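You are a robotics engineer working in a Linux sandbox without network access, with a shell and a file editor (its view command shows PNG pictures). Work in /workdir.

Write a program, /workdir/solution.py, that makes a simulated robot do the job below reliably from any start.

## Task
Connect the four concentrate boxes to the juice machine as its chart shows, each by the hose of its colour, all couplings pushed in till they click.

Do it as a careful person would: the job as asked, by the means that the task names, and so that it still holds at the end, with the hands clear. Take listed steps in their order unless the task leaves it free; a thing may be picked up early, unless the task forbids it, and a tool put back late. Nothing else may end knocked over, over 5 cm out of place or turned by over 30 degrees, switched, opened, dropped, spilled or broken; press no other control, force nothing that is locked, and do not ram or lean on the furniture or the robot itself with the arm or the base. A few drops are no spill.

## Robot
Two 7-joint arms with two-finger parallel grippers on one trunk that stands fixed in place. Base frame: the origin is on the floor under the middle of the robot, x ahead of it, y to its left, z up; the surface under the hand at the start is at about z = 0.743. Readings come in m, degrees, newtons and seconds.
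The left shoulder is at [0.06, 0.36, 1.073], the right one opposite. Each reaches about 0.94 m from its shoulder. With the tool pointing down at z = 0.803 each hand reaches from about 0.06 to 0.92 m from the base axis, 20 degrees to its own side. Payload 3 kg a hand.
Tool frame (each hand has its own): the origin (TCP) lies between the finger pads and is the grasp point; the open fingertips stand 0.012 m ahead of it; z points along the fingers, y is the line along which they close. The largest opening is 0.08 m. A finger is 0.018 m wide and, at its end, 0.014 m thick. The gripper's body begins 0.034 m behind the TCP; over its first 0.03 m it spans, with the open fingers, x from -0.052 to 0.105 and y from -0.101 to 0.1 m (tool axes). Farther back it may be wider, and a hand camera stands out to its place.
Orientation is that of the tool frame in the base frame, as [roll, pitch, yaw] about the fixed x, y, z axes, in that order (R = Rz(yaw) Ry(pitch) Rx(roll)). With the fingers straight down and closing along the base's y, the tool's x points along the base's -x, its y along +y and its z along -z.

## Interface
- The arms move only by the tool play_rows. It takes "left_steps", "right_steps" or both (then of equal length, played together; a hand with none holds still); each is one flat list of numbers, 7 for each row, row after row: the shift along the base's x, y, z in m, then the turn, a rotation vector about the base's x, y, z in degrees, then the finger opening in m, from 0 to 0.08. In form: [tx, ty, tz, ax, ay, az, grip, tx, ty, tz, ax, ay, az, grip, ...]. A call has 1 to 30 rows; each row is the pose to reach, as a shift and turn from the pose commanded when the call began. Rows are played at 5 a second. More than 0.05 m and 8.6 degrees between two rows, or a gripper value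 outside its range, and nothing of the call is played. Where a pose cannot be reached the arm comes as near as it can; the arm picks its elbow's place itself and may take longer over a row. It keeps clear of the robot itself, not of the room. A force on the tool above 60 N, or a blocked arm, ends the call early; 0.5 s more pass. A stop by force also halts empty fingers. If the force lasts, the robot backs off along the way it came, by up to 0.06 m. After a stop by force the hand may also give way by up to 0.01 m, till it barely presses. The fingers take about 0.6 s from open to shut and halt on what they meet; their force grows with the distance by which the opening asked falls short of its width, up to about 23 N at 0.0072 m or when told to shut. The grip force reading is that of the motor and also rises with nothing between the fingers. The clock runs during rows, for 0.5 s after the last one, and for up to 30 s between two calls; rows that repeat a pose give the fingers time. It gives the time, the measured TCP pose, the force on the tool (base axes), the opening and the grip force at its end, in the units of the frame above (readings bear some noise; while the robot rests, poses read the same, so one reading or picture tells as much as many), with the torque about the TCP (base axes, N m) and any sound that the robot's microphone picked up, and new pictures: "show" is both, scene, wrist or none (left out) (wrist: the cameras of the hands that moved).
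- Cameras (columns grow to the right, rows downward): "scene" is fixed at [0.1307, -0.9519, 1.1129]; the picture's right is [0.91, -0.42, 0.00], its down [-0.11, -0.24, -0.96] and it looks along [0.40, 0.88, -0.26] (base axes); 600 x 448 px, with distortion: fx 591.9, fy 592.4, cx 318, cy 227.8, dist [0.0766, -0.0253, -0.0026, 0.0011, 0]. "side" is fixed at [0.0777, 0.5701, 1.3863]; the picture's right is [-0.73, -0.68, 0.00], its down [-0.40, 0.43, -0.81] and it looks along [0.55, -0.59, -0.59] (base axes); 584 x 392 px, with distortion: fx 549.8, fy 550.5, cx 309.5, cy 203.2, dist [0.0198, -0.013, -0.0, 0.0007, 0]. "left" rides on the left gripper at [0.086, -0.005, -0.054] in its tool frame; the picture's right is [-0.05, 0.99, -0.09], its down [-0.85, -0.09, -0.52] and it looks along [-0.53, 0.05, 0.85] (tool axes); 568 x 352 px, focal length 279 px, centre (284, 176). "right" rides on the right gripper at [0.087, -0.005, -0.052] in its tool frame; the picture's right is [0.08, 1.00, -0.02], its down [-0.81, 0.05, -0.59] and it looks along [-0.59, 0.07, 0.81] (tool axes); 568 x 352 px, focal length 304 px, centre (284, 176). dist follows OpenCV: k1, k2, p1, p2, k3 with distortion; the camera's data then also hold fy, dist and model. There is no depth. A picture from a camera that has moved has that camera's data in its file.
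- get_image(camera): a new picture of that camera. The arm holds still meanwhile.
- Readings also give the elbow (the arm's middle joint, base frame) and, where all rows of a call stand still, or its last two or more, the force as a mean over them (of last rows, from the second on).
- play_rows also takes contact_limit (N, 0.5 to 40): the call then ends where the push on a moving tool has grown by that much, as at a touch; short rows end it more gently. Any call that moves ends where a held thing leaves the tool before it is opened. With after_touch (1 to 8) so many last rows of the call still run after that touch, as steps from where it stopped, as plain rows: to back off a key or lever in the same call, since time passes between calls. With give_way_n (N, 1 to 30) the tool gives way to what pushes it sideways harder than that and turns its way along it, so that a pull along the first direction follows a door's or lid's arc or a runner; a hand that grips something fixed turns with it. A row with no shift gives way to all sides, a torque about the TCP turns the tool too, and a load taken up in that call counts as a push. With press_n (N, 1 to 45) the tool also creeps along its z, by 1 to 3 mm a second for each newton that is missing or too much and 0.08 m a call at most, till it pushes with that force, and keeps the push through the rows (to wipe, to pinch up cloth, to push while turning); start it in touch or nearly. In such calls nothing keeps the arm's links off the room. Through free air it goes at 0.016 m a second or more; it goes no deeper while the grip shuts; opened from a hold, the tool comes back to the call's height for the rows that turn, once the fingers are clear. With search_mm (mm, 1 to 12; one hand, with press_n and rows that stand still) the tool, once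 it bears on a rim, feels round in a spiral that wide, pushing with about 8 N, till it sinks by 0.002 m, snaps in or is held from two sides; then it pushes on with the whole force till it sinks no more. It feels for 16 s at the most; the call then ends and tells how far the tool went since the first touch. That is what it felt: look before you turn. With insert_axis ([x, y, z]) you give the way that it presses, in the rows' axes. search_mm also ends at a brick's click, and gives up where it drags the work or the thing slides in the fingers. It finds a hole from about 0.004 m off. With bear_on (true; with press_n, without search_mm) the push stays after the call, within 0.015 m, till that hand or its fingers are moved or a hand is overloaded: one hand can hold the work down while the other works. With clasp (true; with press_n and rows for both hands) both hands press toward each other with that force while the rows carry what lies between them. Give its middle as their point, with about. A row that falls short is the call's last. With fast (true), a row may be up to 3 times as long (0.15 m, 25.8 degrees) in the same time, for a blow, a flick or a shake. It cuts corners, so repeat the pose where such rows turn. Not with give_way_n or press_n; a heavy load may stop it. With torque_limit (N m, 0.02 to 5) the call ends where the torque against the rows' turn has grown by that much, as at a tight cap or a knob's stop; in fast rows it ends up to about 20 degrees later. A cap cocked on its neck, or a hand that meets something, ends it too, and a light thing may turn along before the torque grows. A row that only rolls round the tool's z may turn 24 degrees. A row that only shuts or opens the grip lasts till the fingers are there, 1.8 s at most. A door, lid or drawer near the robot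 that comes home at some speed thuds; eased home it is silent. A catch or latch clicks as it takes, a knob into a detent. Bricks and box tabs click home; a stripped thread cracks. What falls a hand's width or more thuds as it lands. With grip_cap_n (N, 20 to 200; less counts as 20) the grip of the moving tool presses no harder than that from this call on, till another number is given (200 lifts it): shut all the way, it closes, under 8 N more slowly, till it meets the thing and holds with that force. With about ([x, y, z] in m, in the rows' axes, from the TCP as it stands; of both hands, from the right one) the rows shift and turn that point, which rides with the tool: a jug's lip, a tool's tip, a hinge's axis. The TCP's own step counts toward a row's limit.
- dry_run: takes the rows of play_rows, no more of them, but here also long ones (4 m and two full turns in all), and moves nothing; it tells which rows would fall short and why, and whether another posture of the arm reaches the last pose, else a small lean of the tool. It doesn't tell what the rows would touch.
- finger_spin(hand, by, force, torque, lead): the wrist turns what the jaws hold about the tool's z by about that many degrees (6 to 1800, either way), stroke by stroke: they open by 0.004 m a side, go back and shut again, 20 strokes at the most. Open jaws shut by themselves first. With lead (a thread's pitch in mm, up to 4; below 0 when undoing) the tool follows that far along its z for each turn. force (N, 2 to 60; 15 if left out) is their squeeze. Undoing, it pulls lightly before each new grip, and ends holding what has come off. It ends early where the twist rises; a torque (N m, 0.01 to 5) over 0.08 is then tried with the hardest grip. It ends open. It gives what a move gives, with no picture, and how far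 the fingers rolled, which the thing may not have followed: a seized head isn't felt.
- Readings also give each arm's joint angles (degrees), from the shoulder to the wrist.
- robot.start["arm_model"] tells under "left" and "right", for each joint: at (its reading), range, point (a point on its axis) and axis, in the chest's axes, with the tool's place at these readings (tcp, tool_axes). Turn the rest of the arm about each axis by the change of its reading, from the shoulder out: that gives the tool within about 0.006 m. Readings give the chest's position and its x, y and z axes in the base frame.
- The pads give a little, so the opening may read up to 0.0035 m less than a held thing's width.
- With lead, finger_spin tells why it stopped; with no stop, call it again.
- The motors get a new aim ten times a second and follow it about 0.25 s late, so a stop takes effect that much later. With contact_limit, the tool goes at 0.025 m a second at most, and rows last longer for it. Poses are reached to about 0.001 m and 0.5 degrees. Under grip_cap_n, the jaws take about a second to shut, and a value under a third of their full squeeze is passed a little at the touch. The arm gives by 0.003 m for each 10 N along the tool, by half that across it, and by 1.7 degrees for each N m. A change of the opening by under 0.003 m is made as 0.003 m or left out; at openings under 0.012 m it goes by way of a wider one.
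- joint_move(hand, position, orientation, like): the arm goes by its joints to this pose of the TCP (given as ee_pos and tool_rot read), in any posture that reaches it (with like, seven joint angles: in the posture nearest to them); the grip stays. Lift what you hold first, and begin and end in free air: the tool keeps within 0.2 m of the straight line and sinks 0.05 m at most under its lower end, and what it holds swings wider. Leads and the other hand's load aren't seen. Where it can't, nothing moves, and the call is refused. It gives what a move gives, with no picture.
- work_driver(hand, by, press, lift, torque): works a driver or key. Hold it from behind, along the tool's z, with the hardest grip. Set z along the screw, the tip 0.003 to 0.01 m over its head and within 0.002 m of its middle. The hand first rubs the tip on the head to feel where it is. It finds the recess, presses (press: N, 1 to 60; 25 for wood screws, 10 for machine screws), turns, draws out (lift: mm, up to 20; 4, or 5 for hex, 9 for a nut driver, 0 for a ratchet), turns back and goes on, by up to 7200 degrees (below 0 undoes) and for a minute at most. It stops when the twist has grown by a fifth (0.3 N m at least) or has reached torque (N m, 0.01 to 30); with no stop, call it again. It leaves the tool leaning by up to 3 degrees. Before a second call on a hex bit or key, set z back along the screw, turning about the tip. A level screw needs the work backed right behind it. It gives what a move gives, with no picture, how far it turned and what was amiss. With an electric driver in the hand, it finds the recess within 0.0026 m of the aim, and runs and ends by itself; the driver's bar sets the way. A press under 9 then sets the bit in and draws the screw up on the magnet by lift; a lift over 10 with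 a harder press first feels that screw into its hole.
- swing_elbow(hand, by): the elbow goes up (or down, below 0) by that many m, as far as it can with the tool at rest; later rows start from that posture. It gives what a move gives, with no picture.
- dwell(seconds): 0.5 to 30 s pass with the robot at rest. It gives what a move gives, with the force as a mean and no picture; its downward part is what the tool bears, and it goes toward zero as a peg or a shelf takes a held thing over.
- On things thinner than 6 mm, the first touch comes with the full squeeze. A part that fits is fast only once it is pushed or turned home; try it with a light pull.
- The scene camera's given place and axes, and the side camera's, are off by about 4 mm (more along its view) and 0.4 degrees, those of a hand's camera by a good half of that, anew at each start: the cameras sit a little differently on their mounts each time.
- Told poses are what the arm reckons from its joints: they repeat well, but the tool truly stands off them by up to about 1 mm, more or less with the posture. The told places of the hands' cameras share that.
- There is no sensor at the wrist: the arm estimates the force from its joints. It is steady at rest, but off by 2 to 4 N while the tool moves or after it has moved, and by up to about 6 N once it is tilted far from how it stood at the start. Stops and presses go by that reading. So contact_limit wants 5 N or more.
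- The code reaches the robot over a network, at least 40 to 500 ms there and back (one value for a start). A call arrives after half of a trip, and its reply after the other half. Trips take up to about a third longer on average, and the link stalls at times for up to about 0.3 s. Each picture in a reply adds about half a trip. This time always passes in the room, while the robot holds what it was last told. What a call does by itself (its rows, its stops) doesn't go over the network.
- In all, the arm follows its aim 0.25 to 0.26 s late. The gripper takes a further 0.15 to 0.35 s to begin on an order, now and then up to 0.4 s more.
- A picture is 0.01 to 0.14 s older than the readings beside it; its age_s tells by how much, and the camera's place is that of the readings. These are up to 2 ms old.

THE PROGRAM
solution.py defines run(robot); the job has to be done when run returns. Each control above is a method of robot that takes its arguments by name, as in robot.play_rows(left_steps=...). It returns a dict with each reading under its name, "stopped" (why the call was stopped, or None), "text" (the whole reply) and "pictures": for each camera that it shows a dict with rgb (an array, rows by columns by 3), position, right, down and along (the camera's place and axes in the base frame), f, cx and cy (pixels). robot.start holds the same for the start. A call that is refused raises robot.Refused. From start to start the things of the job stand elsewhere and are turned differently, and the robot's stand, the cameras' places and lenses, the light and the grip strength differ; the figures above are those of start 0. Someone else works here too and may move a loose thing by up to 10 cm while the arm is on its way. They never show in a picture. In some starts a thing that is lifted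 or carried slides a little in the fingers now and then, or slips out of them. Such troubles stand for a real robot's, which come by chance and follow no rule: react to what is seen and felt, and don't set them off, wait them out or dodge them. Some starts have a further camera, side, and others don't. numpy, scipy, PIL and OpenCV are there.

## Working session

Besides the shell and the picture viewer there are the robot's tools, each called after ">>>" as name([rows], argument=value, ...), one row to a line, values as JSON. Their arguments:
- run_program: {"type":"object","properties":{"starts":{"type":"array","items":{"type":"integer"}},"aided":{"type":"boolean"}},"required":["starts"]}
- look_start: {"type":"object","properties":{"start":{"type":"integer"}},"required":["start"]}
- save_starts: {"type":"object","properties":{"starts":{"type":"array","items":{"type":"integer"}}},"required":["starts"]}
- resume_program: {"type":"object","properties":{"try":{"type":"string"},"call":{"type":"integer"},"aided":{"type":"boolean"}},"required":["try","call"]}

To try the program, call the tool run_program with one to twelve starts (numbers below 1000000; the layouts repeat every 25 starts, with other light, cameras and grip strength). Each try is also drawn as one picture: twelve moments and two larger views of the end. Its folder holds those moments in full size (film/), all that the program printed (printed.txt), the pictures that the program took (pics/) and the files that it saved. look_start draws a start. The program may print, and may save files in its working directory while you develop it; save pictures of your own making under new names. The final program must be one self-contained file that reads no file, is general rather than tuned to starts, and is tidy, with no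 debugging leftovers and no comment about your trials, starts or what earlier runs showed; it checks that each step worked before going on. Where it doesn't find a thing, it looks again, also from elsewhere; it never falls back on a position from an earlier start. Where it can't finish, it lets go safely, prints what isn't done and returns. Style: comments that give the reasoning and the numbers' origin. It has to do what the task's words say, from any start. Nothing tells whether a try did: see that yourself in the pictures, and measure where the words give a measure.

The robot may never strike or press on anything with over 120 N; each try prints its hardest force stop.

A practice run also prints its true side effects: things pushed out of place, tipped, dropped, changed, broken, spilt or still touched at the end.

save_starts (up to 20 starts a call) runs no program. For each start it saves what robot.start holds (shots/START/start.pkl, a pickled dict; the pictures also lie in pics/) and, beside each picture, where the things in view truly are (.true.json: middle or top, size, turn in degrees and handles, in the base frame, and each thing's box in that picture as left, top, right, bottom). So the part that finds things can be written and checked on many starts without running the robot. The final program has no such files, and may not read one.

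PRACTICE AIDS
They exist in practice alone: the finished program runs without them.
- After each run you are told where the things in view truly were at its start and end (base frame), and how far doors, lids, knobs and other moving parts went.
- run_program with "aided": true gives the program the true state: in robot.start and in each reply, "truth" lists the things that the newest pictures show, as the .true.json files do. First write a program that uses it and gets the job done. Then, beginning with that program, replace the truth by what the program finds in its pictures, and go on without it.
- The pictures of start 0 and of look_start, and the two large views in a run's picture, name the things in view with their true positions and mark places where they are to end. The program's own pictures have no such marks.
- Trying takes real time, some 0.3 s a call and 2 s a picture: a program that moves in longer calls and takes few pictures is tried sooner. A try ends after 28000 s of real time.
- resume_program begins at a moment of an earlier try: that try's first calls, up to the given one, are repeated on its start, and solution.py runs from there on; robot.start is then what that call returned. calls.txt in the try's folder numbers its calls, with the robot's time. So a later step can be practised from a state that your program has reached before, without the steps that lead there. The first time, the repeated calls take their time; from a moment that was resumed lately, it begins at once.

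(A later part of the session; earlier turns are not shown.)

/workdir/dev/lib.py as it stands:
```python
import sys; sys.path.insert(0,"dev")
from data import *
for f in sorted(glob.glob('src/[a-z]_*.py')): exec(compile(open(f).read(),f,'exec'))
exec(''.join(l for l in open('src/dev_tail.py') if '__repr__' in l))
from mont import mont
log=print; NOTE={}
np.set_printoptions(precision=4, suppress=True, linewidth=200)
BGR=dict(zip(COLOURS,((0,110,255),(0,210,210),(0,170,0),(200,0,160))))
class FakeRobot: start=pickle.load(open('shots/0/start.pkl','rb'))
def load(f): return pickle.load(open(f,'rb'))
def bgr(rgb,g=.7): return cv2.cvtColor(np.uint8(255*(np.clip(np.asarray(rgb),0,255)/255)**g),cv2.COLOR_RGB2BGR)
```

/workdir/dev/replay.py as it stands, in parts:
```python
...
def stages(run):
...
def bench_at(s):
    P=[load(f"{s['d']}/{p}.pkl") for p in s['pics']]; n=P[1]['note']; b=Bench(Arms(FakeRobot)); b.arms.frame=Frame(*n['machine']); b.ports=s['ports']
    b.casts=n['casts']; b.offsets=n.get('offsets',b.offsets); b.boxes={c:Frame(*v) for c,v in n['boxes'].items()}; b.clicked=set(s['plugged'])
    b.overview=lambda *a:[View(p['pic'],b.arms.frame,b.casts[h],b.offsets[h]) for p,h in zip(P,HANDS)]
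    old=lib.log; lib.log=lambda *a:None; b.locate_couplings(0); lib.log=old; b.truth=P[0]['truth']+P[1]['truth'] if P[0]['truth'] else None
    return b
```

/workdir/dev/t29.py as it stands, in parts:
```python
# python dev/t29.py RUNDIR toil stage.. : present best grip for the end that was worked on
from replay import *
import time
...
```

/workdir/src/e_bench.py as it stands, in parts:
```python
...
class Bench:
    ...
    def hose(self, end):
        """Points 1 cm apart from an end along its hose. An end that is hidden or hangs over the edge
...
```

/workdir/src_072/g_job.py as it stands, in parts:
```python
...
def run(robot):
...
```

>>> run_program(starts=[2077,2078,2079,2080,2081,2082,2085,2063,2066,2068,2071,2073])

```text
start 2077: the program ran to its end; ended at 1047 s after 303 calls; force stops 1, the hardest at 60 N; side effects: none; picture: runs/072_start2077/film.png
truly, at the start (base frame, m): orange hose middle [0.592, -0.114, 0.74]; orange coupling middle [0.658, 0.159, 0.744], turned -33.0 degrees; orange coupling middle [0.584, -0.4, 0.744], turned 67.0 degrees; green hose middle [0.44, -0.267, 0.74]; green coupling middle [0.46, 0.017, 0.744], turned 97.0 degrees; green coupling middle [0.421, -0.551, 0.744], turned 164.0 degrees; purple hose middle [0.544, -0.285, 0.742]; purple coupling middle [0.578, -0.009, 0.745], turned -83.0 degrees; purple coupling middle [0.507, -0.561, 0.744], turned -171.0 degrees; yellow hose middle [0.492, -0.168, 0.74]; yellow coupling middle [0.509, 0.117, 0.744], turned 140.0 degrees; yellow coupling middle [0.474, -0.454, 0.744], turned 167.0 degrees; apple concentrate box middle [0.758, 0.029, 0.83], turned -79.0 degrees; grape concentrate box middle [0.721, -0.494, 0.83], turned -102.0 degrees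; orange concentrate box middle [0.811, 0.193, 0.83], turned -64.0 degrees; pineapple concentrate box middle [0.728, -0.643, 0.83], turned -106.0 degrees
truly, at the end (base frame, m): orange hose middle [0.628, 0.027, 0.762]; orange coupling middle [0.747, 0.233, 0.785], turned 9.0 degrees; orange coupling middle [0.695, -0.197, 0.785], turned 160.0 degrees; green hose middle [0.587, -0.12, 0.76]; green coupling middle [0.725, 0.057, 0.785], turned -96.0 degrees; green coupling middle [0.682, -0.312, 0.785], turned -117.0 degrees; purple hose middle [0.561, -0.304, 0.756]; purple coupling middle [0.702, -0.14, 0.785], turned -11.0 degrees; purple coupling middle [0.662, -0.485, 0.785], turned -133.0 degrees; yellow hose middle [0.554, -0.434, 0.756]; yellow coupling middle [0.689, -0.255, 0.785], turned -80.0 degrees; yellow coupling middle [0.643, -0.635, 0.785], turned 157.0 degrees

start 2078: the program ran to its end; ended at 1030 s after 305 calls; force stops 0; side effects: none; picture: runs/072_start2078/film.png
truly, at the start (base frame, m): orange hose middle [0.615, -0.063, 0.745]; orange coupling middle [0.575, 0.214, 0.75], turned -162.0 degrees; orange coupling middle [0.616, -0.346, 0.75], turned 128.0 degrees; green hose middle [0.497, -0.21, 0.745]; green coupling middle [0.388, 0.042, 0.75], turned 82.0 degrees; green coupling middle [0.468, -0.475, 0.75], turned -34.0 degrees; purple hose middle [0.549, -0.213, 0.745]; purple coupling middle [0.495, 0.068, 0.75], turned 143.0 degrees; purple coupling middle [0.572, -0.498, 0.75], turned 145.0 degrees; yellow hose middle [0.643, -0.01, 0.745]; yellow coupling middle [0.584, 0.262, 0.75], turned -157.0 degrees; yellow coupling middle [0.66, -0.293, 0.75], turned 177.0 degrees; apple concentrate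 box middle [0.747, 0.147, 0.836], turned -86.0 degrees; orange concentrate box middle [0.777, 0.295, 0.836], turned -91.0 degrees; grape concentrate box middle [0.778, -0.309, 0.836], turned -85.0 degrees; pineapple concentrate box middle [0.77, -0.527, 0.836], turned -86.0 degrees
truly, at the end (base frame, m): orange hose middle [0.579, 0.108, 0.762]; orange coupling middle [0.685, 0.297, 0.79], turned -24.0 degrees; orange coupling middle [0.705, -0.065, 0.79], turned -146.0 degrees; green hose middle [0.575, -0.034, 0.766]; green coupling middle [0.696, 0.14, 0.791], turned -77.0 degrees; green coupling middle [0.71, -0.181, 0.791], turned 176.0 degrees; purple hose middle [0.569, -0.173, 0.764]; purple coupling middle [0.703, -0.008, 0.791], turned -72.0 degrees; purple coupling middle [0.695, -0.314, 0.791], turned -8.0 degrees; yellow hose middle [0.609, -0.329, 0.762]; yellow coupling middle [0.708, -0.124, 0.79], turned -7.0 degrees; yellow coupling middle [0.726, -0.517, 0.791], turned -136.0 degrees

start 2079: the program ran to its end; ended at 1294 s after 390 calls; force stops 0; side effects: none; picture: runs/072_start2079/film.png
truly, at the start (base frame, m): orange hose middle [0.545, 0.113, 0.746]; orange coupling middle [0.494, 0.392, 0.75], turned -165.0 degrees; orange coupling middle [0.56, -0.173, 0.75], turned 154.0 degrees; green hose middle [0.388, 0.021, 0.746]; green coupling middle [0.395, 0.292, 0.75], turned -149.0 degrees; green coupling middle [0.451, -0.219, 0.75], turned -129.0 degrees; purple hose middle [0.508, 0.015, 0.746]; purple coupling middle [0.478, 0.295, 0.75], turned -167.0 degrees; purple coupling middle [0.562, -0.257, 0.75], turned -153.0 degrees; yellow hose middle [0.586, 0.056, 0.746]; yellow coupling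 middle [0.549, 0.338, 0.75], turned -166.0 degrees; yellow coupling middle [0.669, -0.209, 0.75], turned -141.0 degrees; grape concentrate box middle [0.727, -0.109, 0.836], turned -104.0 degrees; pineapple concentrate box middle [0.749, -0.284, 0.836], turned -118.0 degrees; orange concentrate box middle [0.641, 0.52, 0.836], turned -71.0 degrees; apple concentrate box middle [0.705, 0.347, 0.836], turned -72.0 degrees
truly, at the end (base frame, m): orange hose middle [0.529, 0.301, 0.766]; orange coupling middle [0.61, 0.517, 0.791], turned 14.0 degrees; orange coupling middle [0.652, 0.14, 0.791], turned 96.0 degrees; green hose middle [0.526, 0.175, 0.769]; green coupling middle [0.63, 0.349, 0.791], turned -84.0 degrees; green coupling middle [0.665, 0.024, 0.791], turned -74.0 degrees; purple hose middle [0.54, 0.012, 0.762]; purple coupling middle [0.645, 0.197, 0.791], turned 0.0 degrees; purple coupling middle [0.683, -0.135, 0.791], turned -176.0 degrees; yellow hose middle [0.588, -0.143, 0.764]; yellow coupling middle [0.658, 0.082, 0.791], turned 32.0 degrees; yellow coupling middle [0.704, -0.339, 0.791], turned 101.0 degrees

start 2080: the program ran to its end; ended at 1545 s after 466 calls; force stops 0; side effects: none; picture: runs/072_start2080/film.png
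truly, at the start (base frame, m): orange hose middle [0.642, -0.003, 0.75]; orange coupling middle [0.647, 0.284, 0.755], turned 25.0 degrees; orange coupling middle [0.681, -0.284, 0.755], turned 149.0 degrees; green hose middle [0.457, -0.094, 0.75]; green coupling middle [0.496, 0.18, 0.755], turned -164.0 degrees; green coupling middle [0.482, -0.355, 0.755], turned -149.0 degrees; purple hose middle [0.558, -0.215, 0.75]; purple coupling middle [0.547, 0.071, 0.755], turned 141.0 degrees; purple coupling middle [0.568, -0.501, 0.755], turned 149.0 degrees; yellow hose middle [0.596, -0.113, 0.75]; yellow coupling middle [0.569, 0.172, 0.755], turned 16.0 degrees; yellow coupling middle [0.628, -0.397, 0.755], turned 179.0 degrees; apple concentrate box middle [0.752, 0.106, 0.841], turned -97.0 degrees; orange concentrate box middle [0.791, 0.267, 0.841], turned -66.0 degrees
truly, at the end (base frame, m): orange hose middle [0.659, 0.056, 0.787]; orange coupling middle [0.745, 0.287, 0.796], turned -61.0 degrees; orange coupling middle [0.732, -0.088, 0.795], turned 156.0 degrees; green hose middle [0.594, -0.056, 0.768]; green coupling middle [0.716, 0.109, 0.795], turned 20.0 degrees; green coupling middle [0.73, -0.203, 0.795], turned 150.0 degrees; purple hose middle [0.626, -0.206, 0.776]; purple coupling middle [0.735, -0.03, 0.795], turned 88.0 degrees; purple coupling middle [0.725, -0.358, 0.795], turned 87.0 degrees; yellow hose middle [0.648, -0.315, 0.778]; yellow coupling middle [0.732, -0.145, 0.796], turned 117.0 degrees; yellow coupling middle [0.718, -0.553, 0.796], turned 92.0 degrees

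start 2081: the program ran to its end; ended at 2928 s after 895 calls; force stops 1, the hardest at 60 N; side effects: none; picture: runs/072_start2081/film.png
truly, at the start (base frame, m): orange hose middle [0.613, -0.057, 0.749]; orange coupling middle [0.613, 0.229, 0.753], turned 172.0 degrees; orange coupling middle [0.613, -0.343, 0.753], turned 140.0 degrees; green hose middle [0.483, -0.097, 0.751]; green coupling middle [0.422, 0.175, 0.753], turned -11.0 degrees; green coupling middle [0.481, -0.381, 0.753], turned 154.0 degrees; purple hose middle [0.624, -0.137, 0.751]; purple coupling middle [0.69, 0.142, 0.753], turned 159.0 degrees; purple coupling middle [0.576, -0.418, 0.753], turned 4.0 degrees; yellow hose middle [0.494, 0.003, 0.75]; yellow coupling middle [0.512, 0.285, 0.753], turned -7.0 degrees; yellow coupling middle [0.524, -0.27, 0.754], turned -70.0 degrees; apple concentrate box middle [0.746, 0.27, 0.839], turned -64.0 degrees; grape concentrate box middle [0.746, -0.248, 0.839], turned -99.0 degrees; orange concentrate box middle [0.753, 0.471, 0.839], turned -29.0 degrees; pineapple concentrate box middle [0.783, -0.461, 0.839], turned -122.0 degrees
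truly, at the end (base frame, m): orange hose middle [0.639, 0.235, 0.765]; orange coupling middle [0.712, 0.471, 0.794], turned 1.0 degrees; orange coupling middle [0.711, 0.026, 0.794], turned -158.0 degrees; green hose middle [0.609, 0.038, 0.775]; green coupling middle [0.606, 0.188, 0.755], turned 75.0 degrees; green coupling middle [0.711, -0.09, 0.794], turned 97.0 degrees; purple hose middle [0.579, -0.088, 0.774]; purple coupling middle [0.711, 0.084, 0.794], turned -170.0 degrees; purple coupling middle [0.699, -0.26, 0.794], turned -63.0 degrees; yellow hose middle [0.648, -0.175, 0.775]; yellow coupling middle [0.711, -0.032, 0.794], turned -51.0 degrees; yellow coupling middle [0.705, -0.426, 0.794], turned -13.0 degrees
Stopped: no further coupling can be found and reached.
Not done: the green hose isn't connected to the box.

start 2082: the program ran to its end; ended at 1076 s after 334 calls; force stops 1, the hardest at 60 N; side effects: none; picture: runs/072_start2082/film.png
truly, at the start (base frame, m): orange hose middle [0.607, 0.101, 0.749]; orange coupling middle [0.514, 0.357, 0.75], turned -137.0 degrees; orange coupling middle [0.674, -0.169, 0.75], turned -64.0 degrees; green hose middle [0.442, 0.011, 0.745]; green coupling middle [0.396, 0.293, 0.75], turned 91.0 degrees; green coupling middle [0.488, -0.271, 0.75], turned 173.0 degrees; purple hose middle [0.631, -0.028, 0.745]; purple coupling middle [0.565, 0.25, 0.75], turned 131.0 degrees; purple coupling middle [0.698, -0.306, 0.75], turned -155.0 degrees; yellow hose middle [0.549, -0.083, 0.745]; yellow coupling middle [0.479, 0.182, 0.75], turned -164.0 degrees; yellow coupling middle [0.524, -0.363, 0.75], turned 159.0 degrees; apple concentrate box middle [0.713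, 0.198, 0.835], turned -75.0 degrees; orange concentrate box middle [0.751, 0.382, 0.835], turned -91.0 degrees; pineapple concentrate box middle [0.795, -0.415, 0.835], turned -77.0 degrees; grape concentrate box middle [0.83, -0.254, 0.835], turned -90.0 degrees
truly, at the end (base frame, m): orange hose middle [0.588, 0.166, 0.762]; orange coupling middle [0.679, 0.372, 0.79], turned 67.0 degrees; orange coupling middle [0.718, -0.007, 0.79], turned -138.0 degrees; green hose middle [0.586, 0.017, 0.765]; green coupling middle [0.697, 0.196, 0.79], turned 16.0 degrees; green coupling middle [0.73, -0.123, 0.79], turned 156.0 degrees; purple hose middle [0.596, -0.115, 0.762]; purple coupling middle [0.712, 0.051, 0.79], turned 29.0 degrees; purple coupling middle [0.74, -0.256, 0.79], turned -170.0 degrees; yellow hose middle [0.618, -0.246, 0.772]; yellow coupling middle [0.723, -0.065, 0.79], turned -11.0 degrees; yellow coupling middle [0.76, -0.416, 0.791], turned 19.0 degrees

start 2085: the program ran to its end; ended at 2637 s after 739 calls; force stops 1, the hardest at 60 N; side effects: none; picture: runs/072_start2085/film.png
truly, at the start (base frame, m): orange hose middle [0.612, 0.092, 0.74]; orange coupling middle [0.634, 0.378, 0.744], turned 129.0 degrees; orange coupling middle [0.619, -0.194, 0.744], turned 141.0 degrees; green hose middle [0.46, -0.04, 0.741]; green coupling middle [0.423, 0.242, 0.744], turned 179.0 degrees; green coupling middle [0.513, -0.318, 0.744], turned -168.0 degrees; purple hose middle [0.558, 0.09, 0.74]; purple coupling middle [0.528, 0.365, 0.744], turned -176.0 degrees; purple coupling middle [0.534, -0.193, 0.744], turned 173.0 degrees; yellow hose middle [0.452, 0.054, 0.742]; yellow coupling middle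 [0.468, 0.339, 0.744], turned 103.0 degrees; yellow coupling middle [0.46, -0.229, 0.745], turned -82.0 degrees; apple concentrate box middle [0.724, 0.262, 0.83], turned -88.0 degrees; pineapple concentrate box middle [0.705, -0.342, 0.83], turned -72.0 degrees; grape concentrate box middle [0.765, -0.178, 0.83], turned -71.0 degrees; orange concentrate box middle [0.738, 0.445, 0.83], turned -98.0 degrees
truly, at the end (base frame, m): orange hose middle [0.553, 0.216, 0.774]; orange coupling middle [0.656, 0.417, 0.784], turned 93.0 degrees; orange coupling middle [0.677, 0.076, 0.785], turned 94.0 degrees; green hose middle [0.574, 0.058, 0.768]; green coupling middle [0.645, 0.258, 0.785], turned 59.0 degrees; green coupling middle [0.685, -0.039, 0.785], turned -156.0 degrees; purple hose middle [0.55, -0.043, 0.757]; purple coupling middle [0.673, 0.135, 0.785], turned 5.0 degrees; purple coupling middle [0.678, -0.189, 0.785], turned -160.0 degrees; yellow hose middle [0.603, -0.113, 0.77]; yellow coupling middle [0.682, 0.019, 0.785], turned -153.0 degrees; yellow coupling middle [0.704, -0.331, 0.785], turned -87.0 degrees

start 2063: the program ran to its end; ended at 1358 s after 392 calls; force stops 0; side effects: none; picture: runs/072_start2063/film.png
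truly, at the start (base frame, m): orange hose middle [0.716, -0.037, 0.753]; orange coupling middle [0.636, 0.23, 0.757], turned -162.0 degrees; orange coupling middle [0.693, -0.313, 0.757], turned -19.0 degrees; green hose middle [0.543, -0.249, 0.754]; green coupling middle [0.508, 0.034, 0.757], turned -159.0 degrees; green coupling middle [0.578, -0.532, 0.757], turned 1.0 degrees; purple hose middle [0.645, -0.152, 0.753]; purple coupling middle [0.637, 0.116, 0.757], turned -152.0 degrees; purple coupling middle [0.598, -0.427, 0.757], turned -177.0 degrees; yellow hose middle [0.554, -0.114, 0.754]; yellow coupling middle [0.533, 0.171, 0.757], turned 1.0 degrees; yellow coupling middle [0.578, -0.399, 0.757], turned -149.0 degrees; apple concentrate box middle [0.811, 0.106, 0.843], turned -89.0 degrees; orange concentrate box middle [0.867, 0.353, 0.843], turned -64.0 degrees; grape concentrate box middle [0.829, -0.35, 0.843], turned -120.0 degrees
truly, at the end (base frame, m): orange hose middle [0.688, 0.101, 0.771]; orange coupling middle [0.789, 0.308, 0.798], turned -55.0 degrees; orange coupling middle [0.792, -0.099, 0.798], turned -148.0 degrees; green hose middle [0.663, -0.07, 0.77]; green coupling middle [0.79, 0.099, 0.798], turned 52.0 degrees; green coupling middle [0.793, -0.215, 0.798], turned -156.0 degrees; purple hose middle [0.669, -0.221, 0.772]; purple coupling middle [0.791, -0.041, 0.798], turned -46.0 degrees; purple coupling middle [0.792, -0.393, 0.797], turned -151.0 degrees; yellow hose middle [0.677, -0.345, 0.772]; yellow coupling middle [0.792, -0.157, 0.798], turned -1.0 degrees; yellow coupling middle [0.795, -0.527, 0.798], turned -169.0 degrees

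start 2066: the program ran to its end; ended at 1317 s after 379 calls; force stops 0; side effects: none; picture: runs/072_start2066/film.png
truly, at the start (base frame, m): orange hose middle [0.674, -0.074, 0.753]; orange coupling middle [0.688, 0.212, 0.756], turned 167.0 degrees; orange coupling middle [0.676, -0.358, 0.756], turned -11.0 degrees; green hose middle [0.602, -0.255, 0.752]; green coupling middle [0.55, 0.026, 0.756], turned -78.0 degrees; green coupling middle [0.648, -0.538, 0.756], turned 164.0 degrees; purple hose middle [0.684, -0.179, 0.752]; purple coupling middle [0.782, 0.085, 0.756], turned 13.0 degrees; purple coupling middle [0.68, -0.454, 0.756], turned -172.0 degrees; yellow hose middle [0.564, -0.009, 0.752]; yellow coupling middle [0.673, 0.254, 0.756], turned 109.0 degrees; yellow coupling middle [0.484, -0.279, 0.756], turned 160.0 degrees; orange concentrate box middle [0.808, 0.321, 0.842], turned -55.0 degrees; apple concentrate box middle [0.875, 0.127, 0.842], turned -146.0 degrees; grape concentrate box middle [0.8, -0.354, 0.842], turned -117.0 degrees; pineapple concentrate box middle [0.783, -0.525, 0.842], turned -139.0 degrees
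truly, at the end (base frame, m): orange hose middle [0.724, 0.058, 0.788]; orange coupling middle [0.816, 0.289, 0.797], turned -93.0 degrees; orange coupling middle [0.785, -0.095, 0.797], turned -175.0 degrees; green hose middle [0.649, -0.053, 0.77]; green coupling middle [0.78, 0.102, 0.797], turned 28.0 degrees; green coupling middle [0.776, -0.21, 0.797], turned 124.0 degrees; purple hose middle [0.652, -0.199, 0.77]; purple coupling middle [0.79, -0.037, 0.797], turned -40.0 degrees; purple coupling middle [0.764, -0.368, 0.797], turned -11.0 degrees; yellow hose middle [0.697, -0.324, 0.774]; yellow coupling middle [0.781, -0.152, 0.797], turned -107.0 degrees; yellow coupling middle [0.746, -0.571, 0.796], turned -178.0 degrees

start 2068: the program ran to its end; ended at 1422 s after 417 calls; force stops 1, the hardest at 102 N; side effects: none; picture: runs/072_start2068/film.png
truly, at the start (base frame, m): orange hose middle [0.729, -0.055, 0.742]; orange coupling middle [0.759, 0.227, 0.746], turned 170.0 degrees; orange coupling middle [0.74, -0.333, 0.746], turned -176.0 degrees; green hose middle [0.521, -0.265, 0.742]; green coupling middle [0.556, 0.018, 0.746], turned 148.0 degrees; green coupling middle [0.466, -0.546, 0.746], turned 142.0 degrees; purple hose middle [0.651, -0.263, 0.744]; purple coupling middle [0.665, 0.022, 0.747], turned -92.0 degrees; purple coupling middle [0.636, -0.548, 0.746], turned -31.0 degrees; yellow hose middle [0.646, -0.107, 0.742]; yellow coupling middle [0.694, 0.161, 0.746], turned -172.0 degrees; yellow coupling middle [0.542, -0.369, 0.746], turned 164.0 degrees; apple concentrate box middle [0.884, 0.016, 0.832], turned -100.0 degrees; orange concentrate box middle [0.912, 0.202, 0.832], turned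 -97.0 degrees; pineapple concentrate box middle [0.765, -0.586, 0.832], turned -82.0 degrees; grape concentrate box middle [0.816, -0.443, 0.832], turned -91.0 degrees
truly, at the end (base frame, m): orange hose middle [0.726, -0.011, 0.768]; orange coupling middle [0.846, 0.198, 0.787], turned -66.0 degrees; orange coupling middle [0.806, -0.166, 0.787], turned 169.0 degrees; green hose middle [0.674, -0.114, 0.76]; green coupling middle [0.809, 0.036, 0.787], turned -34.0 degrees; green coupling middle [0.793, -0.281, 0.787], turned 139.0 degrees; purple hose middle [0.669, -0.256, 0.759]; purple coupling middle [0.812, -0.108, 0.787], turned -59.0 degrees; purple coupling middle [0.776, -0.43, 0.787], turned -177.0 degrees; yellow hose middle [0.693, -0.341, 0.761]; yellow coupling middle [0.799, -0.223, 0.787], turned 74.0 degrees; yellow coupling middle [0.76, -0.566, 0.787], turned -172.0 degrees

start 2071: the program ran to its end; ended at 1954 s after 508 calls; force stops 0; side effects: none; picture: runs/072_start2071/film.png
truly, at the start (base frame, m): orange hose middle [0.643, -0.115, 0.744]; orange coupling middle [0.594, 0.155, 0.749], turned -64.0 degrees; orange coupling middle [0.657, -0.394, 0.748], turned 153.0 degrees; green hose middle [0.469, -0.177, 0.744]; green coupling middle [0.545, 0.088, 0.748], turned -24.0 degrees; green coupling middle [0.532, -0.433, 0.748], turned -149.0 degrees; purple hose middle [0.63, -0.234, 0.746]; purple coupling middle [0.717, 0.033, 0.748], turned -3.0 degrees; purple coupling middle [0.647, -0.502, 0.748], turned -158.0 degrees; yellow hose middle [0.587, 0.061, 0.744]; yellow coupling middle [0.546, 0.328, 0.748], turned -157.0 degrees; yellow coupling middle [0.519, -0.212, 0.748], turned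 142.0 degrees; apple concentrate box middle [0.787, 0.171, 0.834], turned -92.0 degrees; orange concentrate box middle [0.81, 0.346, 0.834], turned -46.0 degrees; grape concentrate box middle [0.817, -0.307, 0.834], turned -105.0 degrees
truly, at the end (base frame, m): orange hose middle [0.654, 0.163, 0.762]; orange coupling middle [0.739, 0.383, 0.789], turned 12.0 degrees; orange coupling middle [0.754, -0.05, 0.789], turned -129.0 degrees; green hose middle [0.627, -0.008, 0.762]; green coupling middle [0.746, 0.171, 0.789], turned 9.0 degrees; green coupling middle [0.758, -0.166, 0.789], turned -141.0 degrees; purple hose middle [0.638, -0.176, 0.761]; purple coupling middle [0.752, 0.008, 0.789], turned 91.0 degrees; purple coupling middle [0.765, -0.346, 0.789], turned -172.0 degrees; yellow hose middle [0.646, -0.3, 0.761]; yellow coupling middle [0.756, -0.108, 0.789], turned -68.0 degrees; yellow coupling middle [0.768, -0.476, 0.789], turned 177.0 degrees

start 2073: the program ran to its end; ended at 1367 s after 373 calls; force stops 2, the hardest at 60 N; side effects: none; picture: runs/072_start2073/film.png
truly, at the start (base frame, m): orange hose middle [0.723, 0.037, 0.748]; orange coupling middle [0.753, 0.322, 0.753], turned 132.0 degrees; orange coupling middle [0.712, -0.249, 0.753], turned 129.0 degrees; green hose middle [0.634, -0.094, 0.754]; green coupling middle [0.661, 0.181, 0.753], turned -171.0 degrees; green coupling middle [0.493, -0.316, 0.753], turned -59.0 degrees; purple hose middle [0.632, -0.214, 0.748]; purple coupling middle [0.67, 0.066, 0.753], turned 159.0 degrees; purple coupling middle [0.606, -0.494, 0.753], turned -171.0 degrees; yellow hose middle [0.611, -0.01, 0.75]; yellow coupling middle [0.566, 0.272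, 0.753], turned 60.0 degrees; yellow coupling middle [0.643, -0.294, 0.754], turned -89.0 degrees; grape concentrate box middle [0.828, -0.35, 0.839], turned -128.0 degrees
truly, at the end (base frame, m): orange hose middle [0.661, 0.055, 0.765]; orange coupling middle [0.782, 0.232, 0.793], turned -81.0 degrees; orange coupling middle [0.794, -0.089, 0.794], turned 164.0 degrees; green hose middle [0.667, -0.055, 0.768]; green coupling middle [0.79, 0.117, 0.794], turned -89.0 degrees; green coupling middle [0.796, -0.205, 0.794], turned 147.0 degrees; purple hose middle [0.683, -0.224, 0.767]; purple coupling middle [0.793, -0.032, 0.794], turned 88.0 degrees; purple coupling middle [0.8, -0.411, 0.794], turned 90.0 degrees; yellow hose middle [0.699, -0.36, 0.77]; yellow coupling middle [0.795, -0.148, 0.794], turned -83.0 degrees; yellow coupling middle [0.802, -0.567, 0.794], turned 98.0 degrees
```

```bash
cd /workdir; dev/sum.sh 072 | sed 's/ real [0-9:]*//g; s/ - / /g; s/ - / /g; s/ - / /g; s/ - / /g' | cut -c1-1000
```

```text
== runs/072_start2063  untwist 6 reach 0
Pg Pp Po Py hooked Po | c71 gb Lfree | c89 ob Lfree | c106 om Rrake | c122 om R + | c147 pm R raised5 + | c175 yb Rfree | c192 gm R raised4 + | c220 ym R raised5 + | c246 ob Lfree slip253! | c261 ob Lfree | c278 ob L + | c305 gb R + | c332 yb R + | c359 pb R raised4 +
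== runs/072_start2066  untwist 4 reach 1
Po Py Po Pp Pg Pg Pg | c94 pm Lrake | c110 pm R raised5 + | c135 ob Lfree | c152 yb Rfree | c169 gb Lfree | c186 om R raised5 + | c211 gm R raised5 + | c236 ym R raised8 + | c262 ob L + | c289 gb L + | c316 yb R elbow reach327! + | c345 pb R raised5 +
== runs/072_start2068  untwist 3 reach 0
Pg Pp Po Pp Py | c58 om Rfree | c75 ob Lrake | c91 om R + | c115 gb Lfree | c133 gm R + | c157 pm Lfree | c174 pb Rfree | c191 pm Lrake | c207 pm Lrake | c223 pm R raised5 + | c246 yb Rfree | c263 ym R raised4 + | c287 ob Lfree | c305 ob L + | c331 gb L OVER347! + | c358 yb R + | c383 pb R +
== runs/072_start2071  untwist 5 reach 0
Po Py Pg Pp | c56 pm Lrake TAKE! | c73 pm Rfree | c91 ob Lfree | c108 om R + | c134 pm R + | c161 yb Rfree | c178 ym R raised5 + | c203 gb Lfree | c221 gm Rfree | c238 gb Lfree | c255 gm R raised5 + | c281 ob L NONE! | c313 ob L + | c340 gb R + | c366 yb R + | c392 pb Rfree | c409 pb R regrip NONE! Pp | c474 pb R raised5 +
== runs/072_start2073  untwist 3 reach 1
Po Py Pg Pp OVER29! OVER31! | c62 om Rrake | c78 om R raised5 + | c102 gm Rfree | c119 pm Rfree | c136 gm R + | c158 yb Rfree | c175 pm Lfree | c192 pm R + | c216 ym R raised5 + | c238 ob L elbow reach248! + | c264 gb L raised8 NONE! | c288 gb L raised5 + | c315 yb R + | c340 pb R +
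== runs/072_start2077  untwist 4 reach 0
Po Py Pg Pp | c54 ob Lfree | c71 om R + | c96 pm R + | c120 yb Rfree | c137 ym R raised5 + | c162 gm R raised5 + | c186 ob L + | c214 gb L + | c241 yb R + | c266 pb R raised5 OVER286! +
== runs/072_start2078  untwist 4 reach 0
Pg Pp Py | c40 yb Rrake | c57 gb Lfree | c74 yb Rfree | c91 ym R raised5 + | c113 ob Lfree | c131 om R raised5 + | c155 pm R raised5 + | c178 gm R raised5 + | c201 ob L + | c226 gb R + | c250 yb R + | c275 pb R +
== runs/072_start2079  untwist 5 reach 1
Po Py hooked Pg Pp | c59 yb Lrake TAKE! | c75 ym Lrake | c91 ym L TAKE! | c109 ym Lfree TAKE! | c126 ym Lfree | c144 ym L + | c166 ob Lfree | c183 pm R raised5 + | c205 om L raised6 + | c228 gb Lfree | c245 gm L + | c267 ob L elbow + | c292 gb L elbow reach303! + | c318 yb Rfree | c335 yb R + | c360 pb R raised6 +
== runs/072_start2080  untwist 2 reach 3
Po Py reach26! bend [-10.5, 66.1, -9.5, 26.5, 0.9, 86.0, 78.1] reach28! Pg Py Pp | c70 ob Lrake | c86 om Rrake | c102 om Rrake | c118 om Rfree | c135 yb Rrake | c151 yb Rfree | c169 om L + | c193 pm Rfree TAKE! | c210 pm R raised4 NONE! | c231 pm R raised6 + | c258 ym R + | c282 gm R + | c306 ob Lfree | c323 ob L + | c348 gb L + | c375 yb Rfree | c392 yb Rfree | c408 yb R elbow reach419! + | c435 pb R +
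== runs/072_start2081  untwist 14 reach 4
Po Pp reach23! reach24! bend [-8.0, 69.4, -7.0, 25.2, 14.3, 84.4, -94.2] reach26! bend [-11.2, 62.6, 4.5, 24.7, 3.7, 92.9, -91.6] Po Py Pg Py Pg Py Pg Pg Pg Pg OVER137! Pg | c163 pm Lrake | c179 ob Lfree | c196 gm R + | c221 om R TAKE! | c238 om Rfree | c255 pm L raised5 + | c278 om L raised5 + | c303 yb Rfree | c320 ym R + | c344 ob L + | c370 gb Lfree | c388 gb Rfree | c406 gb Rfree TAKE! | c423 gb Rfree TAKE! | c440 gb Lfree | c460 yb Rfree | c478 yb Rfree | c495 yb R + | c520 pb R elbow reach531! + | c547 gb Lrake | c563 gb Lfree TAKE! | c580 gb Lfree | c599 gb Lrake | c615 gb Lrake | c631 gb Lfree | c649 gb Lfree | c670 gb Lfree | c688 gb Lfree | c707 gb Lfree | c725 gb Lfree | c743 gb L NONE! | c768 gb L NONE! | c793 gb L raised4 NONE! | c814 gb L raised4 NONE! | c836 gb L raised4 NONE! | c857 none | c863 none | c869 none | c875 none | c881 none | c887 none | c893 none
== runs/072_start2082  untwist 4 reach 1
Pg Py Po | c47 pb Rrake | c63 om R elbow reach72! + | c88 gm R + | c111 pm R raised5 + | c134 yb Rfree | c151 ym R raised5 + | c174 ob Lrake | c190 ob Lrake | c206 ob Lfree | c223 ob L + | c249 gb R + | c276 yb R OVER290! + | c301 pb R raised5 +
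== runs/072_start2085  untwist 6 reach 3
Po Py OVER30! Pg Pp Py Py Py Pp hooked Pp Py Py Py Pp Pp Pp Pp Pp Pp | c173 ob Rfree | c191 ob Lfree | c207 om R raised4 + | c232 pb Rfree | c249 pm R + | c276 yb Rfree | c294 ym Lfree | c311 ym L + | c338 gb Lfree | c355 gm Lfree | c373 gm Rfree | c391 gm R elbow reach400! + | c417 gb R + | c447 yb Lfree | c466 ob Lfree hooked slip488! slip488! | c490 ob Lfree slip506! | c509 ob Lfree | c527 ob Lfree hooked slip547! slip547! | c549 ob Lfree TAKE! | c566 yb R elbow reach577! + | c596 ob Lfree TAKE! | c613 ob Lfree TAKE! | c630 ob Lfree | c650 ob Lfree hooked slip672! slip672! | c675 ob L elbow reach686! + | c706 pb R +
```

```bash
cd /workdir && S=.0031 python dev/top.py 072_start2081 1 30 4
```

```text
(no output)
```

View /workdir/view/a.png

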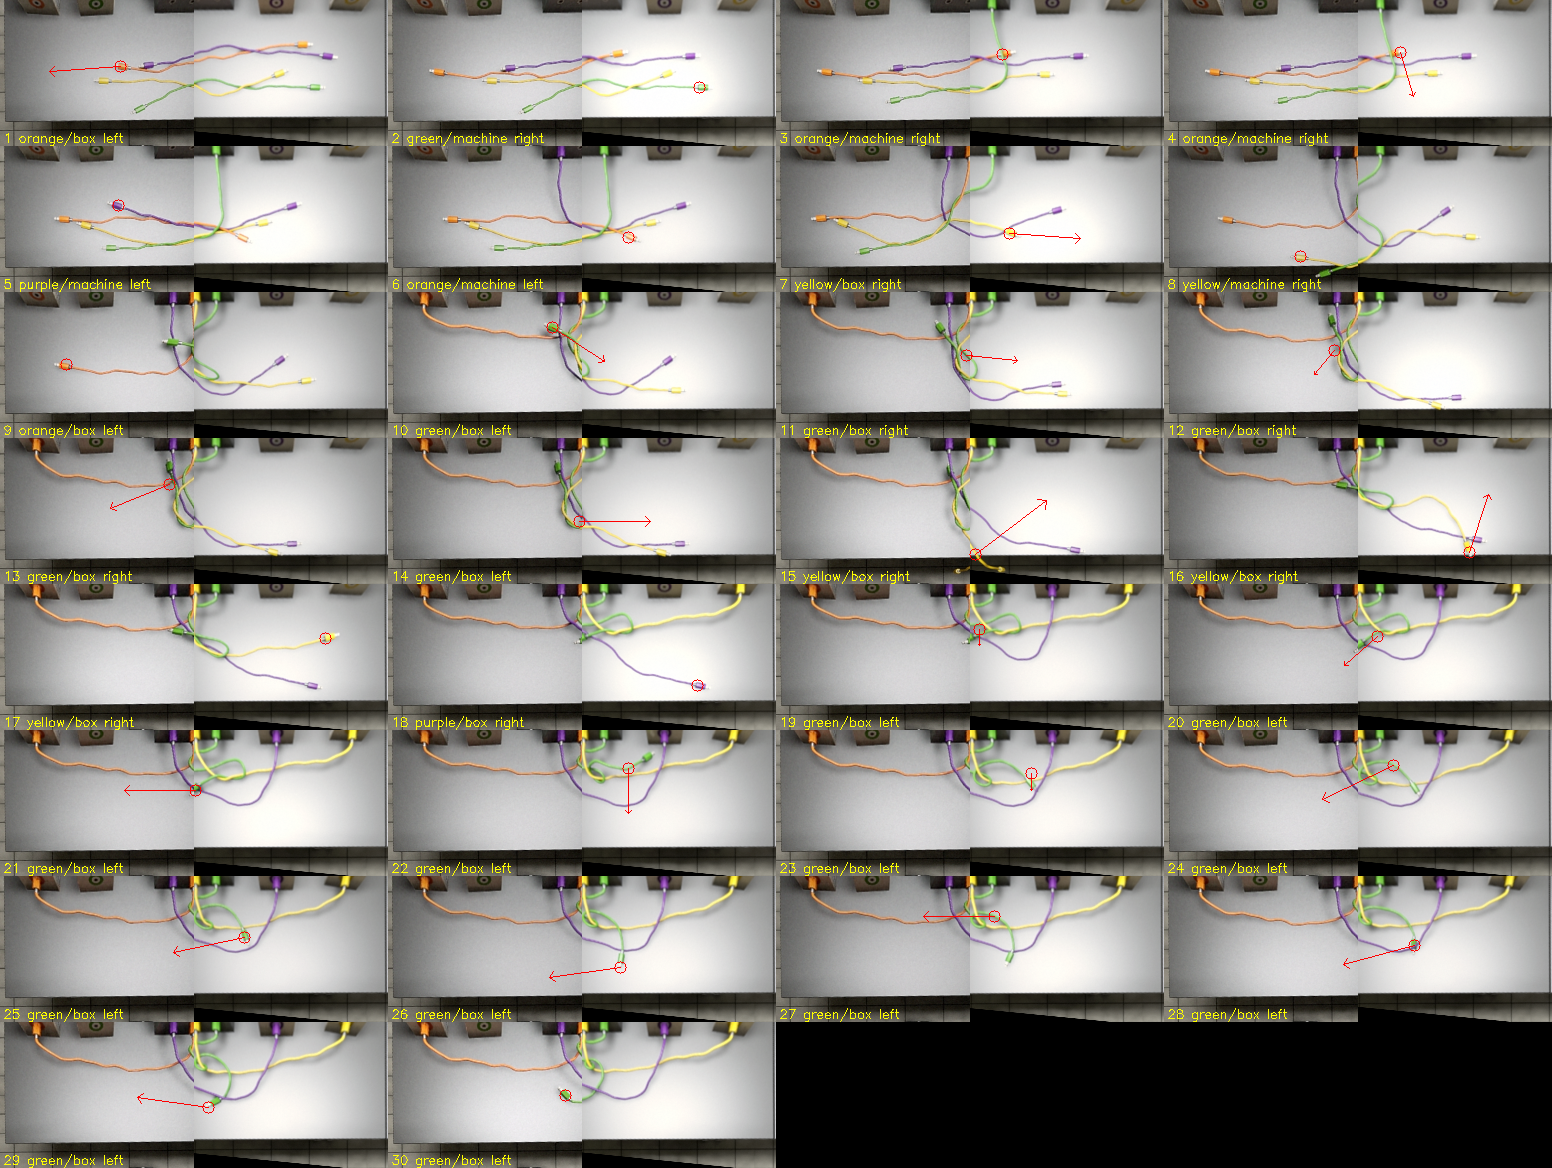

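```bash
cd /workdir && S=.0031 python dev/top.py 072_start2085 0 23 4
```

```text
(no output)
```

View /workdir/view/a.png

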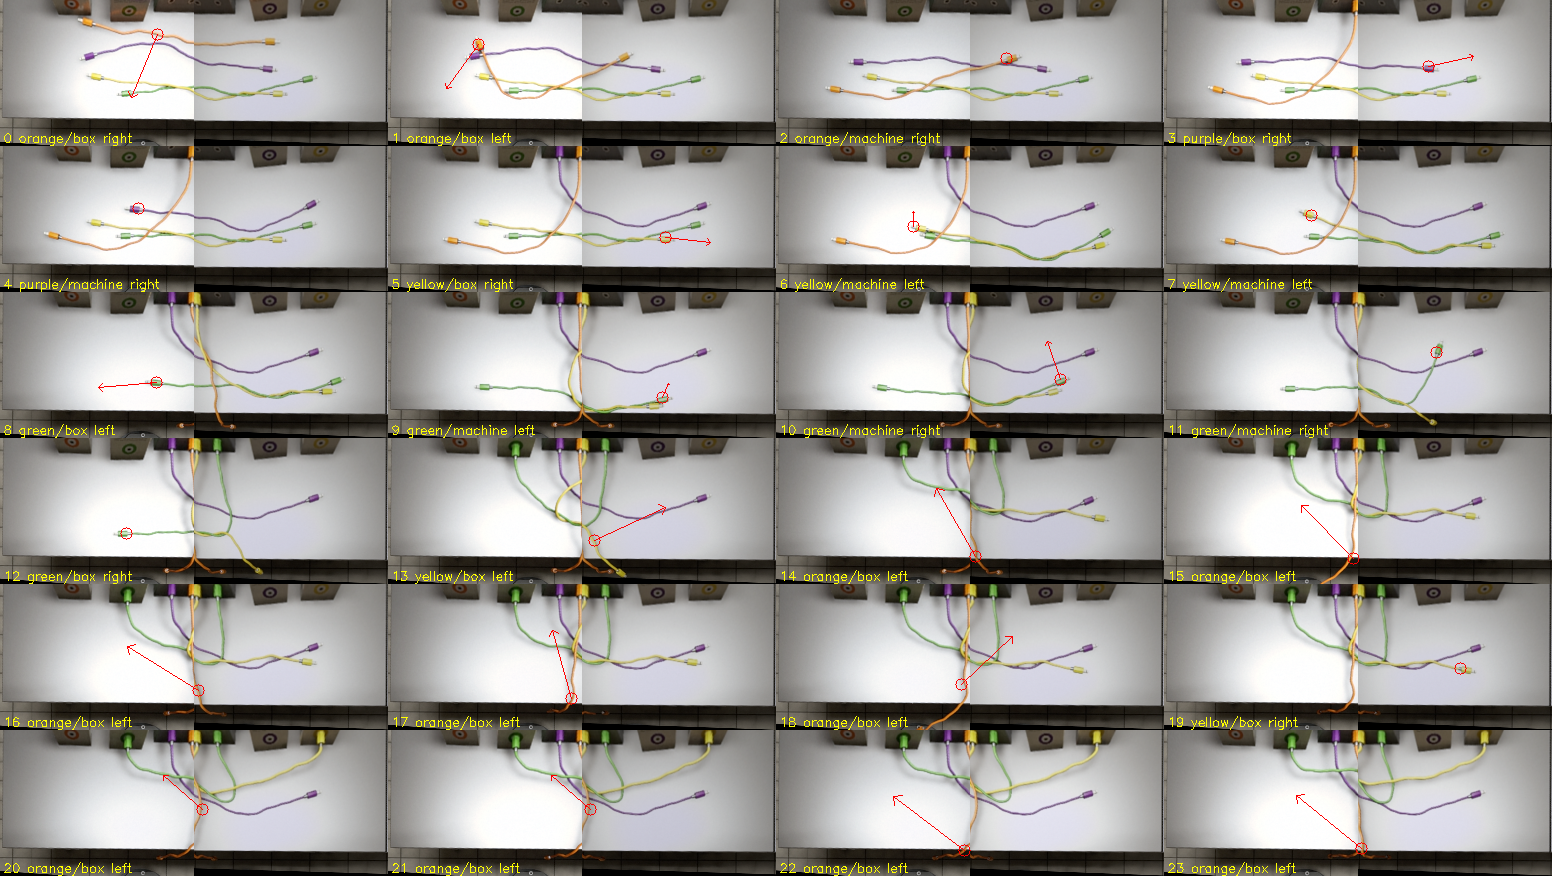

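```bash
cd /workdir && ls dev; cat dev/top.py; grep -n "def paint_at" -A12 src/b_see.py
```

```text
a.py
aimerr.py
base.py
build.sh
data.py
ed.py
exp.py
firsts.py
frame.py
geo.py
ins.py
kin.py
lib.py
mock.py
mont.py
odd.sh
plan_view.py
plugs.py
pv.py
replay.py
resumed.py
run_push.py
seg.sh
short.sh
stats.py
sum.sh
t1.py
t10.py
t11.py
t12.py
t13.py
t14.py
t15.py
t16.py
t17.py
t18.py
t19.py
t2.py
t20.py
t21.py
t22.py
t23.py
t24.py
t25.py
t26.py
t27.py
t28.py
t29.py
t3.py
t30.py
t31.py
t4.py
t5.py
t6.py
t7.py
t8.py
t9.py
top.py
tr.py
why.py
x.py
x0.py
# python dev/top.py RUNDIR first last [cols] : rectified overviews before each step, with the grips
from lib import *
import re,os
d='runs/'+sys.argv[1]; L=open(d+'/log.txt').read().split('\n'); pics=[]; st=[]
for l in L:
    m=re.search(r'picture (p\d+_\w+)',l)
    if m: pics.append(m[1])
    if l.startswith('NEXT'): st.append([pics[-2:],l])
    if l.startswith('GRIP'): st[-1][1]=' '.join(st[-1][1].split()[:2])+l[4:]
st.append([pics[-2:],'NEXT end'])
S=float(os.environ.get('S',.0028)); ims=[]
xs,ys=-steps(-.03,.42,S),-steps(-.6,.6,S); G=grid(xs,ys,.008); px=lambda x,y:(int((.6-y)/S),int((.03-x)/S))
for n,(ps,l) in list(enumerate(st))[int(sys.argv[2]):int(sys.argv[3])+1]:
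    P=[load(f'{d}/{p}.pkl') for p in ps]; fr=Frame(*P[0]['note']['machine']); V=[View(p['pic'],fr,p['note']['casts'][q[5:]]) for p,q in zip(P,ps)]
    im=np.ascontiguousarray(bgr(np.where((G[...,1]>0)[...,None],V[0].read(G),V[1].read(G)),.85))
    q=[tuple(map(float,m)) for m in re.findall(r'\((\S+) (\S+) \S+ h',l)]
    if q: cv2.circle(im,px(*q[0]),6,(0,0,255),1)
    if len(q)>1: cv2.arrowedLine(im,px(*q[0]),px(*q[1]),(0,0,255),1)
    cv2.putText(im,'%d %s'%(n,' '.join(l.split()[1:3])),(3,im.shape[0]-4),0,.42,(0,255,255),1); ims.append(im)
mont(ims,'view/a.png',int(sys.argv[4]) if len(sys.argv)>4 else 3,1)
46:def paint_at(views, colours, points):
47-    """How clearly a grid of points has one of these colours, each in the nearest view of it."""
48-    nearest = np.argmin([view.distance(points) for view in views], 0)
49-    return np.choose(nearest, [view.read(points, sum(view.layers[name] for name in colours)) for view in views])
50-
51-
52-def colour_layers(rgb):
53-    """For each colour, from 0 to 1, how clearly each pixel has it."""
54-    hue, saturation, value = cv2.split(cv2.cvtColor(rgb, cv2.COLOR_RGB2HSV))
55-    vivid = ramp(saturation, 0.08, 0.33) * ramp(saturation * value, 15, 40)
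56-    # Floor tiles and bare cardboard are faintly warm, so warm colours have to be stronger.
57-    warm = ramp(saturation, 0.12, 0.42) * ramp(saturation * value, 35, 65) * (hue > 10) * (hue < 75)
58-    # Bright light shifts orange toward yellow, so the border between them rises with it.
```

```bash
cd /workdir && cat dev/replay.py; cat dev/lib.py | head -20
```

```text
# rebuild the bench at each decision of a try
from lib import *
import re,lib
def stages(run):
    d='runs/'+run; pics=[]; st=[]; plugged=set()
    E=lambda w:End(*w.split('/'))
    for l in open(d+'/log.txt'):
        m=re.search(r'picture (p\d+_\w+)',l)
        if m: pics.append(m[1])
        if l.startswith('ports'): ports={c:int(i) for c,i in re.findall(r"'(\w+)': np.int64\((\d)",l)}
        if l.startswith('NEXT'): st.append(dict(d=d,pics=pics[-2:],plugged=set(plugged),end=None if 'None' in l[:10] else E(l.split()[1]),line=l.strip(),ports=ports,grip=None,fail=False))
        if l.startswith('GRIP'): st[-1]['grip']=l.strip(); st[-1]['close']=pics[-1]
        if l.startswith('take failed'): st[-1]['fail']=True
        if l.startswith('plug') and 'CLICK' in l: plugged.add(E(l.split()[1]))
    return st
def bench_at(s):
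    P=[load(f"{s['d']}/{p}.pkl") for p in s['pics']]; n=P[1]['note']; b=Bench(Arms(FakeRobot)); b.arms.frame=Frame(*n['machine']); b.ports=s['ports']
    b.casts=n['casts']; b.offsets=n.get('offsets',b.offsets); b.boxes={c:Frame(*v) for c,v in n['boxes'].items()}; b.clicked=set(s['plugged'])
    b.overview=lambda *a:[View(p['pic'],b.arms.frame,b.casts[h],b.offsets[h]) for p,h in zip(P,HANDS)]
    old=lib.log; lib.log=lambda *a:None; b.locate_couplings(0); lib.log=old; b.truth=P[0]['truth']+P[1]['truth'] if P[0]['truth'] else None
    return b
import sys; sys.path.insert(0,"dev")
from data import *
for f in sorted(glob.glob('src/[a-z]_*.py')): exec(compile(open(f).read(),f,'exec'))
exec(''.join(l for l in open('src/dev_tail.py') if '__repr__' in l))
from mont import mont
log=print; NOTE={}
np.set_printoptions(precision=4, suppress=True, linewidth=200)
BGR=dict(zip(COLOURS,((0,110,255),(0,210,210),(0,170,0),(200,0,160))))
class FakeRobot: start=pickle.load(open('shots/0/start.pkl','rb'))
def load(f): return pickle.load(open(f,'rb'))
def bgr(rgb,g=.7): return cv2.cvtColor(np.uint8(255*(np.clip(np.asarray(rgb),0,255)/255)**g),cv2.COLOR_RGB2BGR)
```

```bash
cd /workdir && cat > dev/t32.py <<'EOF'
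# for each machine-end carry: where plugged tails crossed that hose, and how far their ends moved
from replay import *
from multiprocessing import Pool
def one(run):
    out=[]; st=stages(run); cache={}
    def B(i):
        if i not in cache: cache[i]=bench_at(st[i])
        return cache[i]
    for i,s in enumerate(st[:-1]):
        e=s['end']
        if not(e and e.goal=='machine' and s['grip'] and '->' not in s['grip'] and not s['fail']): continue
        tails=[p.other for p in s['plugged'] if p.goal=='machine' and p.other not in s['plugged'] and p!=e]
        if not tails: continue
        b,b2=B(i),B(i+1)
        for t in tails:
            if t.other not in b.plugged or t.other not in b2.plugged: continue
            h,h2=b.hose(t),b2.hose(t); o=b.hose(e)
            d=np.linalg.norm((h[:,None]-o[None])[...,:2],axis=2); k,j=np.unravel_index(d.argmin(),d.shape)
            near=np.argwhere(d<.008)
            mv=np.linalg.norm(h2[0]-h[0])
            out.append((mv,'%s s%-2d %s under %s  %s  moved %.2f'%(run[-4:],i,e.colour[0],t.colour[0],'x%.2f tail%d-%d other%d-%d'%(h[near[:,0],0].min(),near[:,0].min(),near[:,0].max(),near[:,1].min(),near[:,1].max()) if len(near) else 'no cross',mv),e.colour[0]+t.colour[0],len(near)>0))
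    return out
if __name__=='__main__':
    runs=[os.path.basename(r) for r in sorted(glob.glob('runs/069_*')+glob.glob('runs/072_*'))]
    with Pool(4) as p: R=sum(p.map(one,runs),[])
    for r in sorted(R,reverse=True):
        if r[0]>.07: print(r[1])
    for k in sorted({r[2] for r in R}):
        for c in (1,0):
            a=[r[0] for r in R if r[2]==k and r[3]==c]
            if a: print(k,'cross' if c else 'free ',' '.join('%d'%(100*x) for x in sorted(a)))
EOF
sed -i 's/^from replay import \*/from replay import *\nimport os/' dev/t32.py; nproc; time OMP_NUM_THREADS=1 python dev/t32.py
```

```text
2
2085 s7  y under o  x-0.22 tail36-37 other9-10  moved 0.55
2058 s6  y under g  x-0.26 tail25-27 other6-8  moved 0.54
2085 s11 g under y  no cross  moved 0.46
2061 s4  y under o  x-0.23 tail24-24 other3-3  moved 0.26
2063 s4  p under o  x-0.16 tail25-45 other3-21  moved 0.26
2081 s8  y under g  no cross  moved 0.24
2047 s6  y under o  x-0.19 tail39-40 other6-7  moved 0.18
2082 s3  p under o  x-0.14 tail21-49 other7-28  moved 0.17
2066 s7  y under o  x-0.21 tail33-35 other2-4  moved 0.17
2058 s2  o under p  x-0.15 tail40-41 other12-12  moved 0.15
2045 s4  y under g  x-0.32 tail13-22 other4-13  moved 0.14
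2068 s11 y under o  x-0.21 tail36-37 other5-6  moved 0.14
2080 s10 y under o  x-0.18 tail41-42 other8-9  moved 0.13
2039 s11 y under g  x-0.23 tail24-35 other6-17  moved 0.11
2079 s8  o under y  x-0.22 tail17-36 other2-16  moved 0.09
2044 s8  p under g  no cross  moved 0.09
2045 s6  o under g  x-0.23 tail0-1 other19-19  moved 0.08
2061 s2  p under o  x-0.19 tail35-37 other6-8  moved 0.08
2050 s8  y under g  x-0.17 tail25-36 other2-14  moved 0.07
2081 s6  o under g  x-0.22 tail35-35 other8-9  moved 0.07
go cross 0 0 0 0 0
go free  0 0 0 0 0 0 0 0 0 0 0 0 0 0
gp cross 0 0 0 0 0 0
gp free  0 0 0 0 0 0 0 0 0 0 0 0 0 0 0 1
gy cross 0 0 0 0
gy free  0 0 0 0 0 0 0 0 46
og cross 1 1 1 2 3 7 7
og free  0
op cross 0 0 0 1 6 14
op free  0 0 0 0 0 0 0 2 3 4
oy cross 0 0 1 9
oy free  0 0
pg cross 0 0 0 0
pg free  0 0 8
po cross 3 3 4 4 5 6 7 16 25
po free  0 0 0 1 5
py cross 0 0
py free  0
yg cross 0 5 6 6 6 7 10 13 53
yg free  0 0 0 0 24
yo cross 0 2 6 12 13 16 18 26 55
yo free  0 0 0 0 0 0 0 0 0 0 0
yp cross 0 0 1
yp free  0 0 0 0 0 0 0 0 0 0 0 0 0 0 0 0 0 1 1
real	4m18.155s
user	8m11.174s
sys	0m3.845s
```

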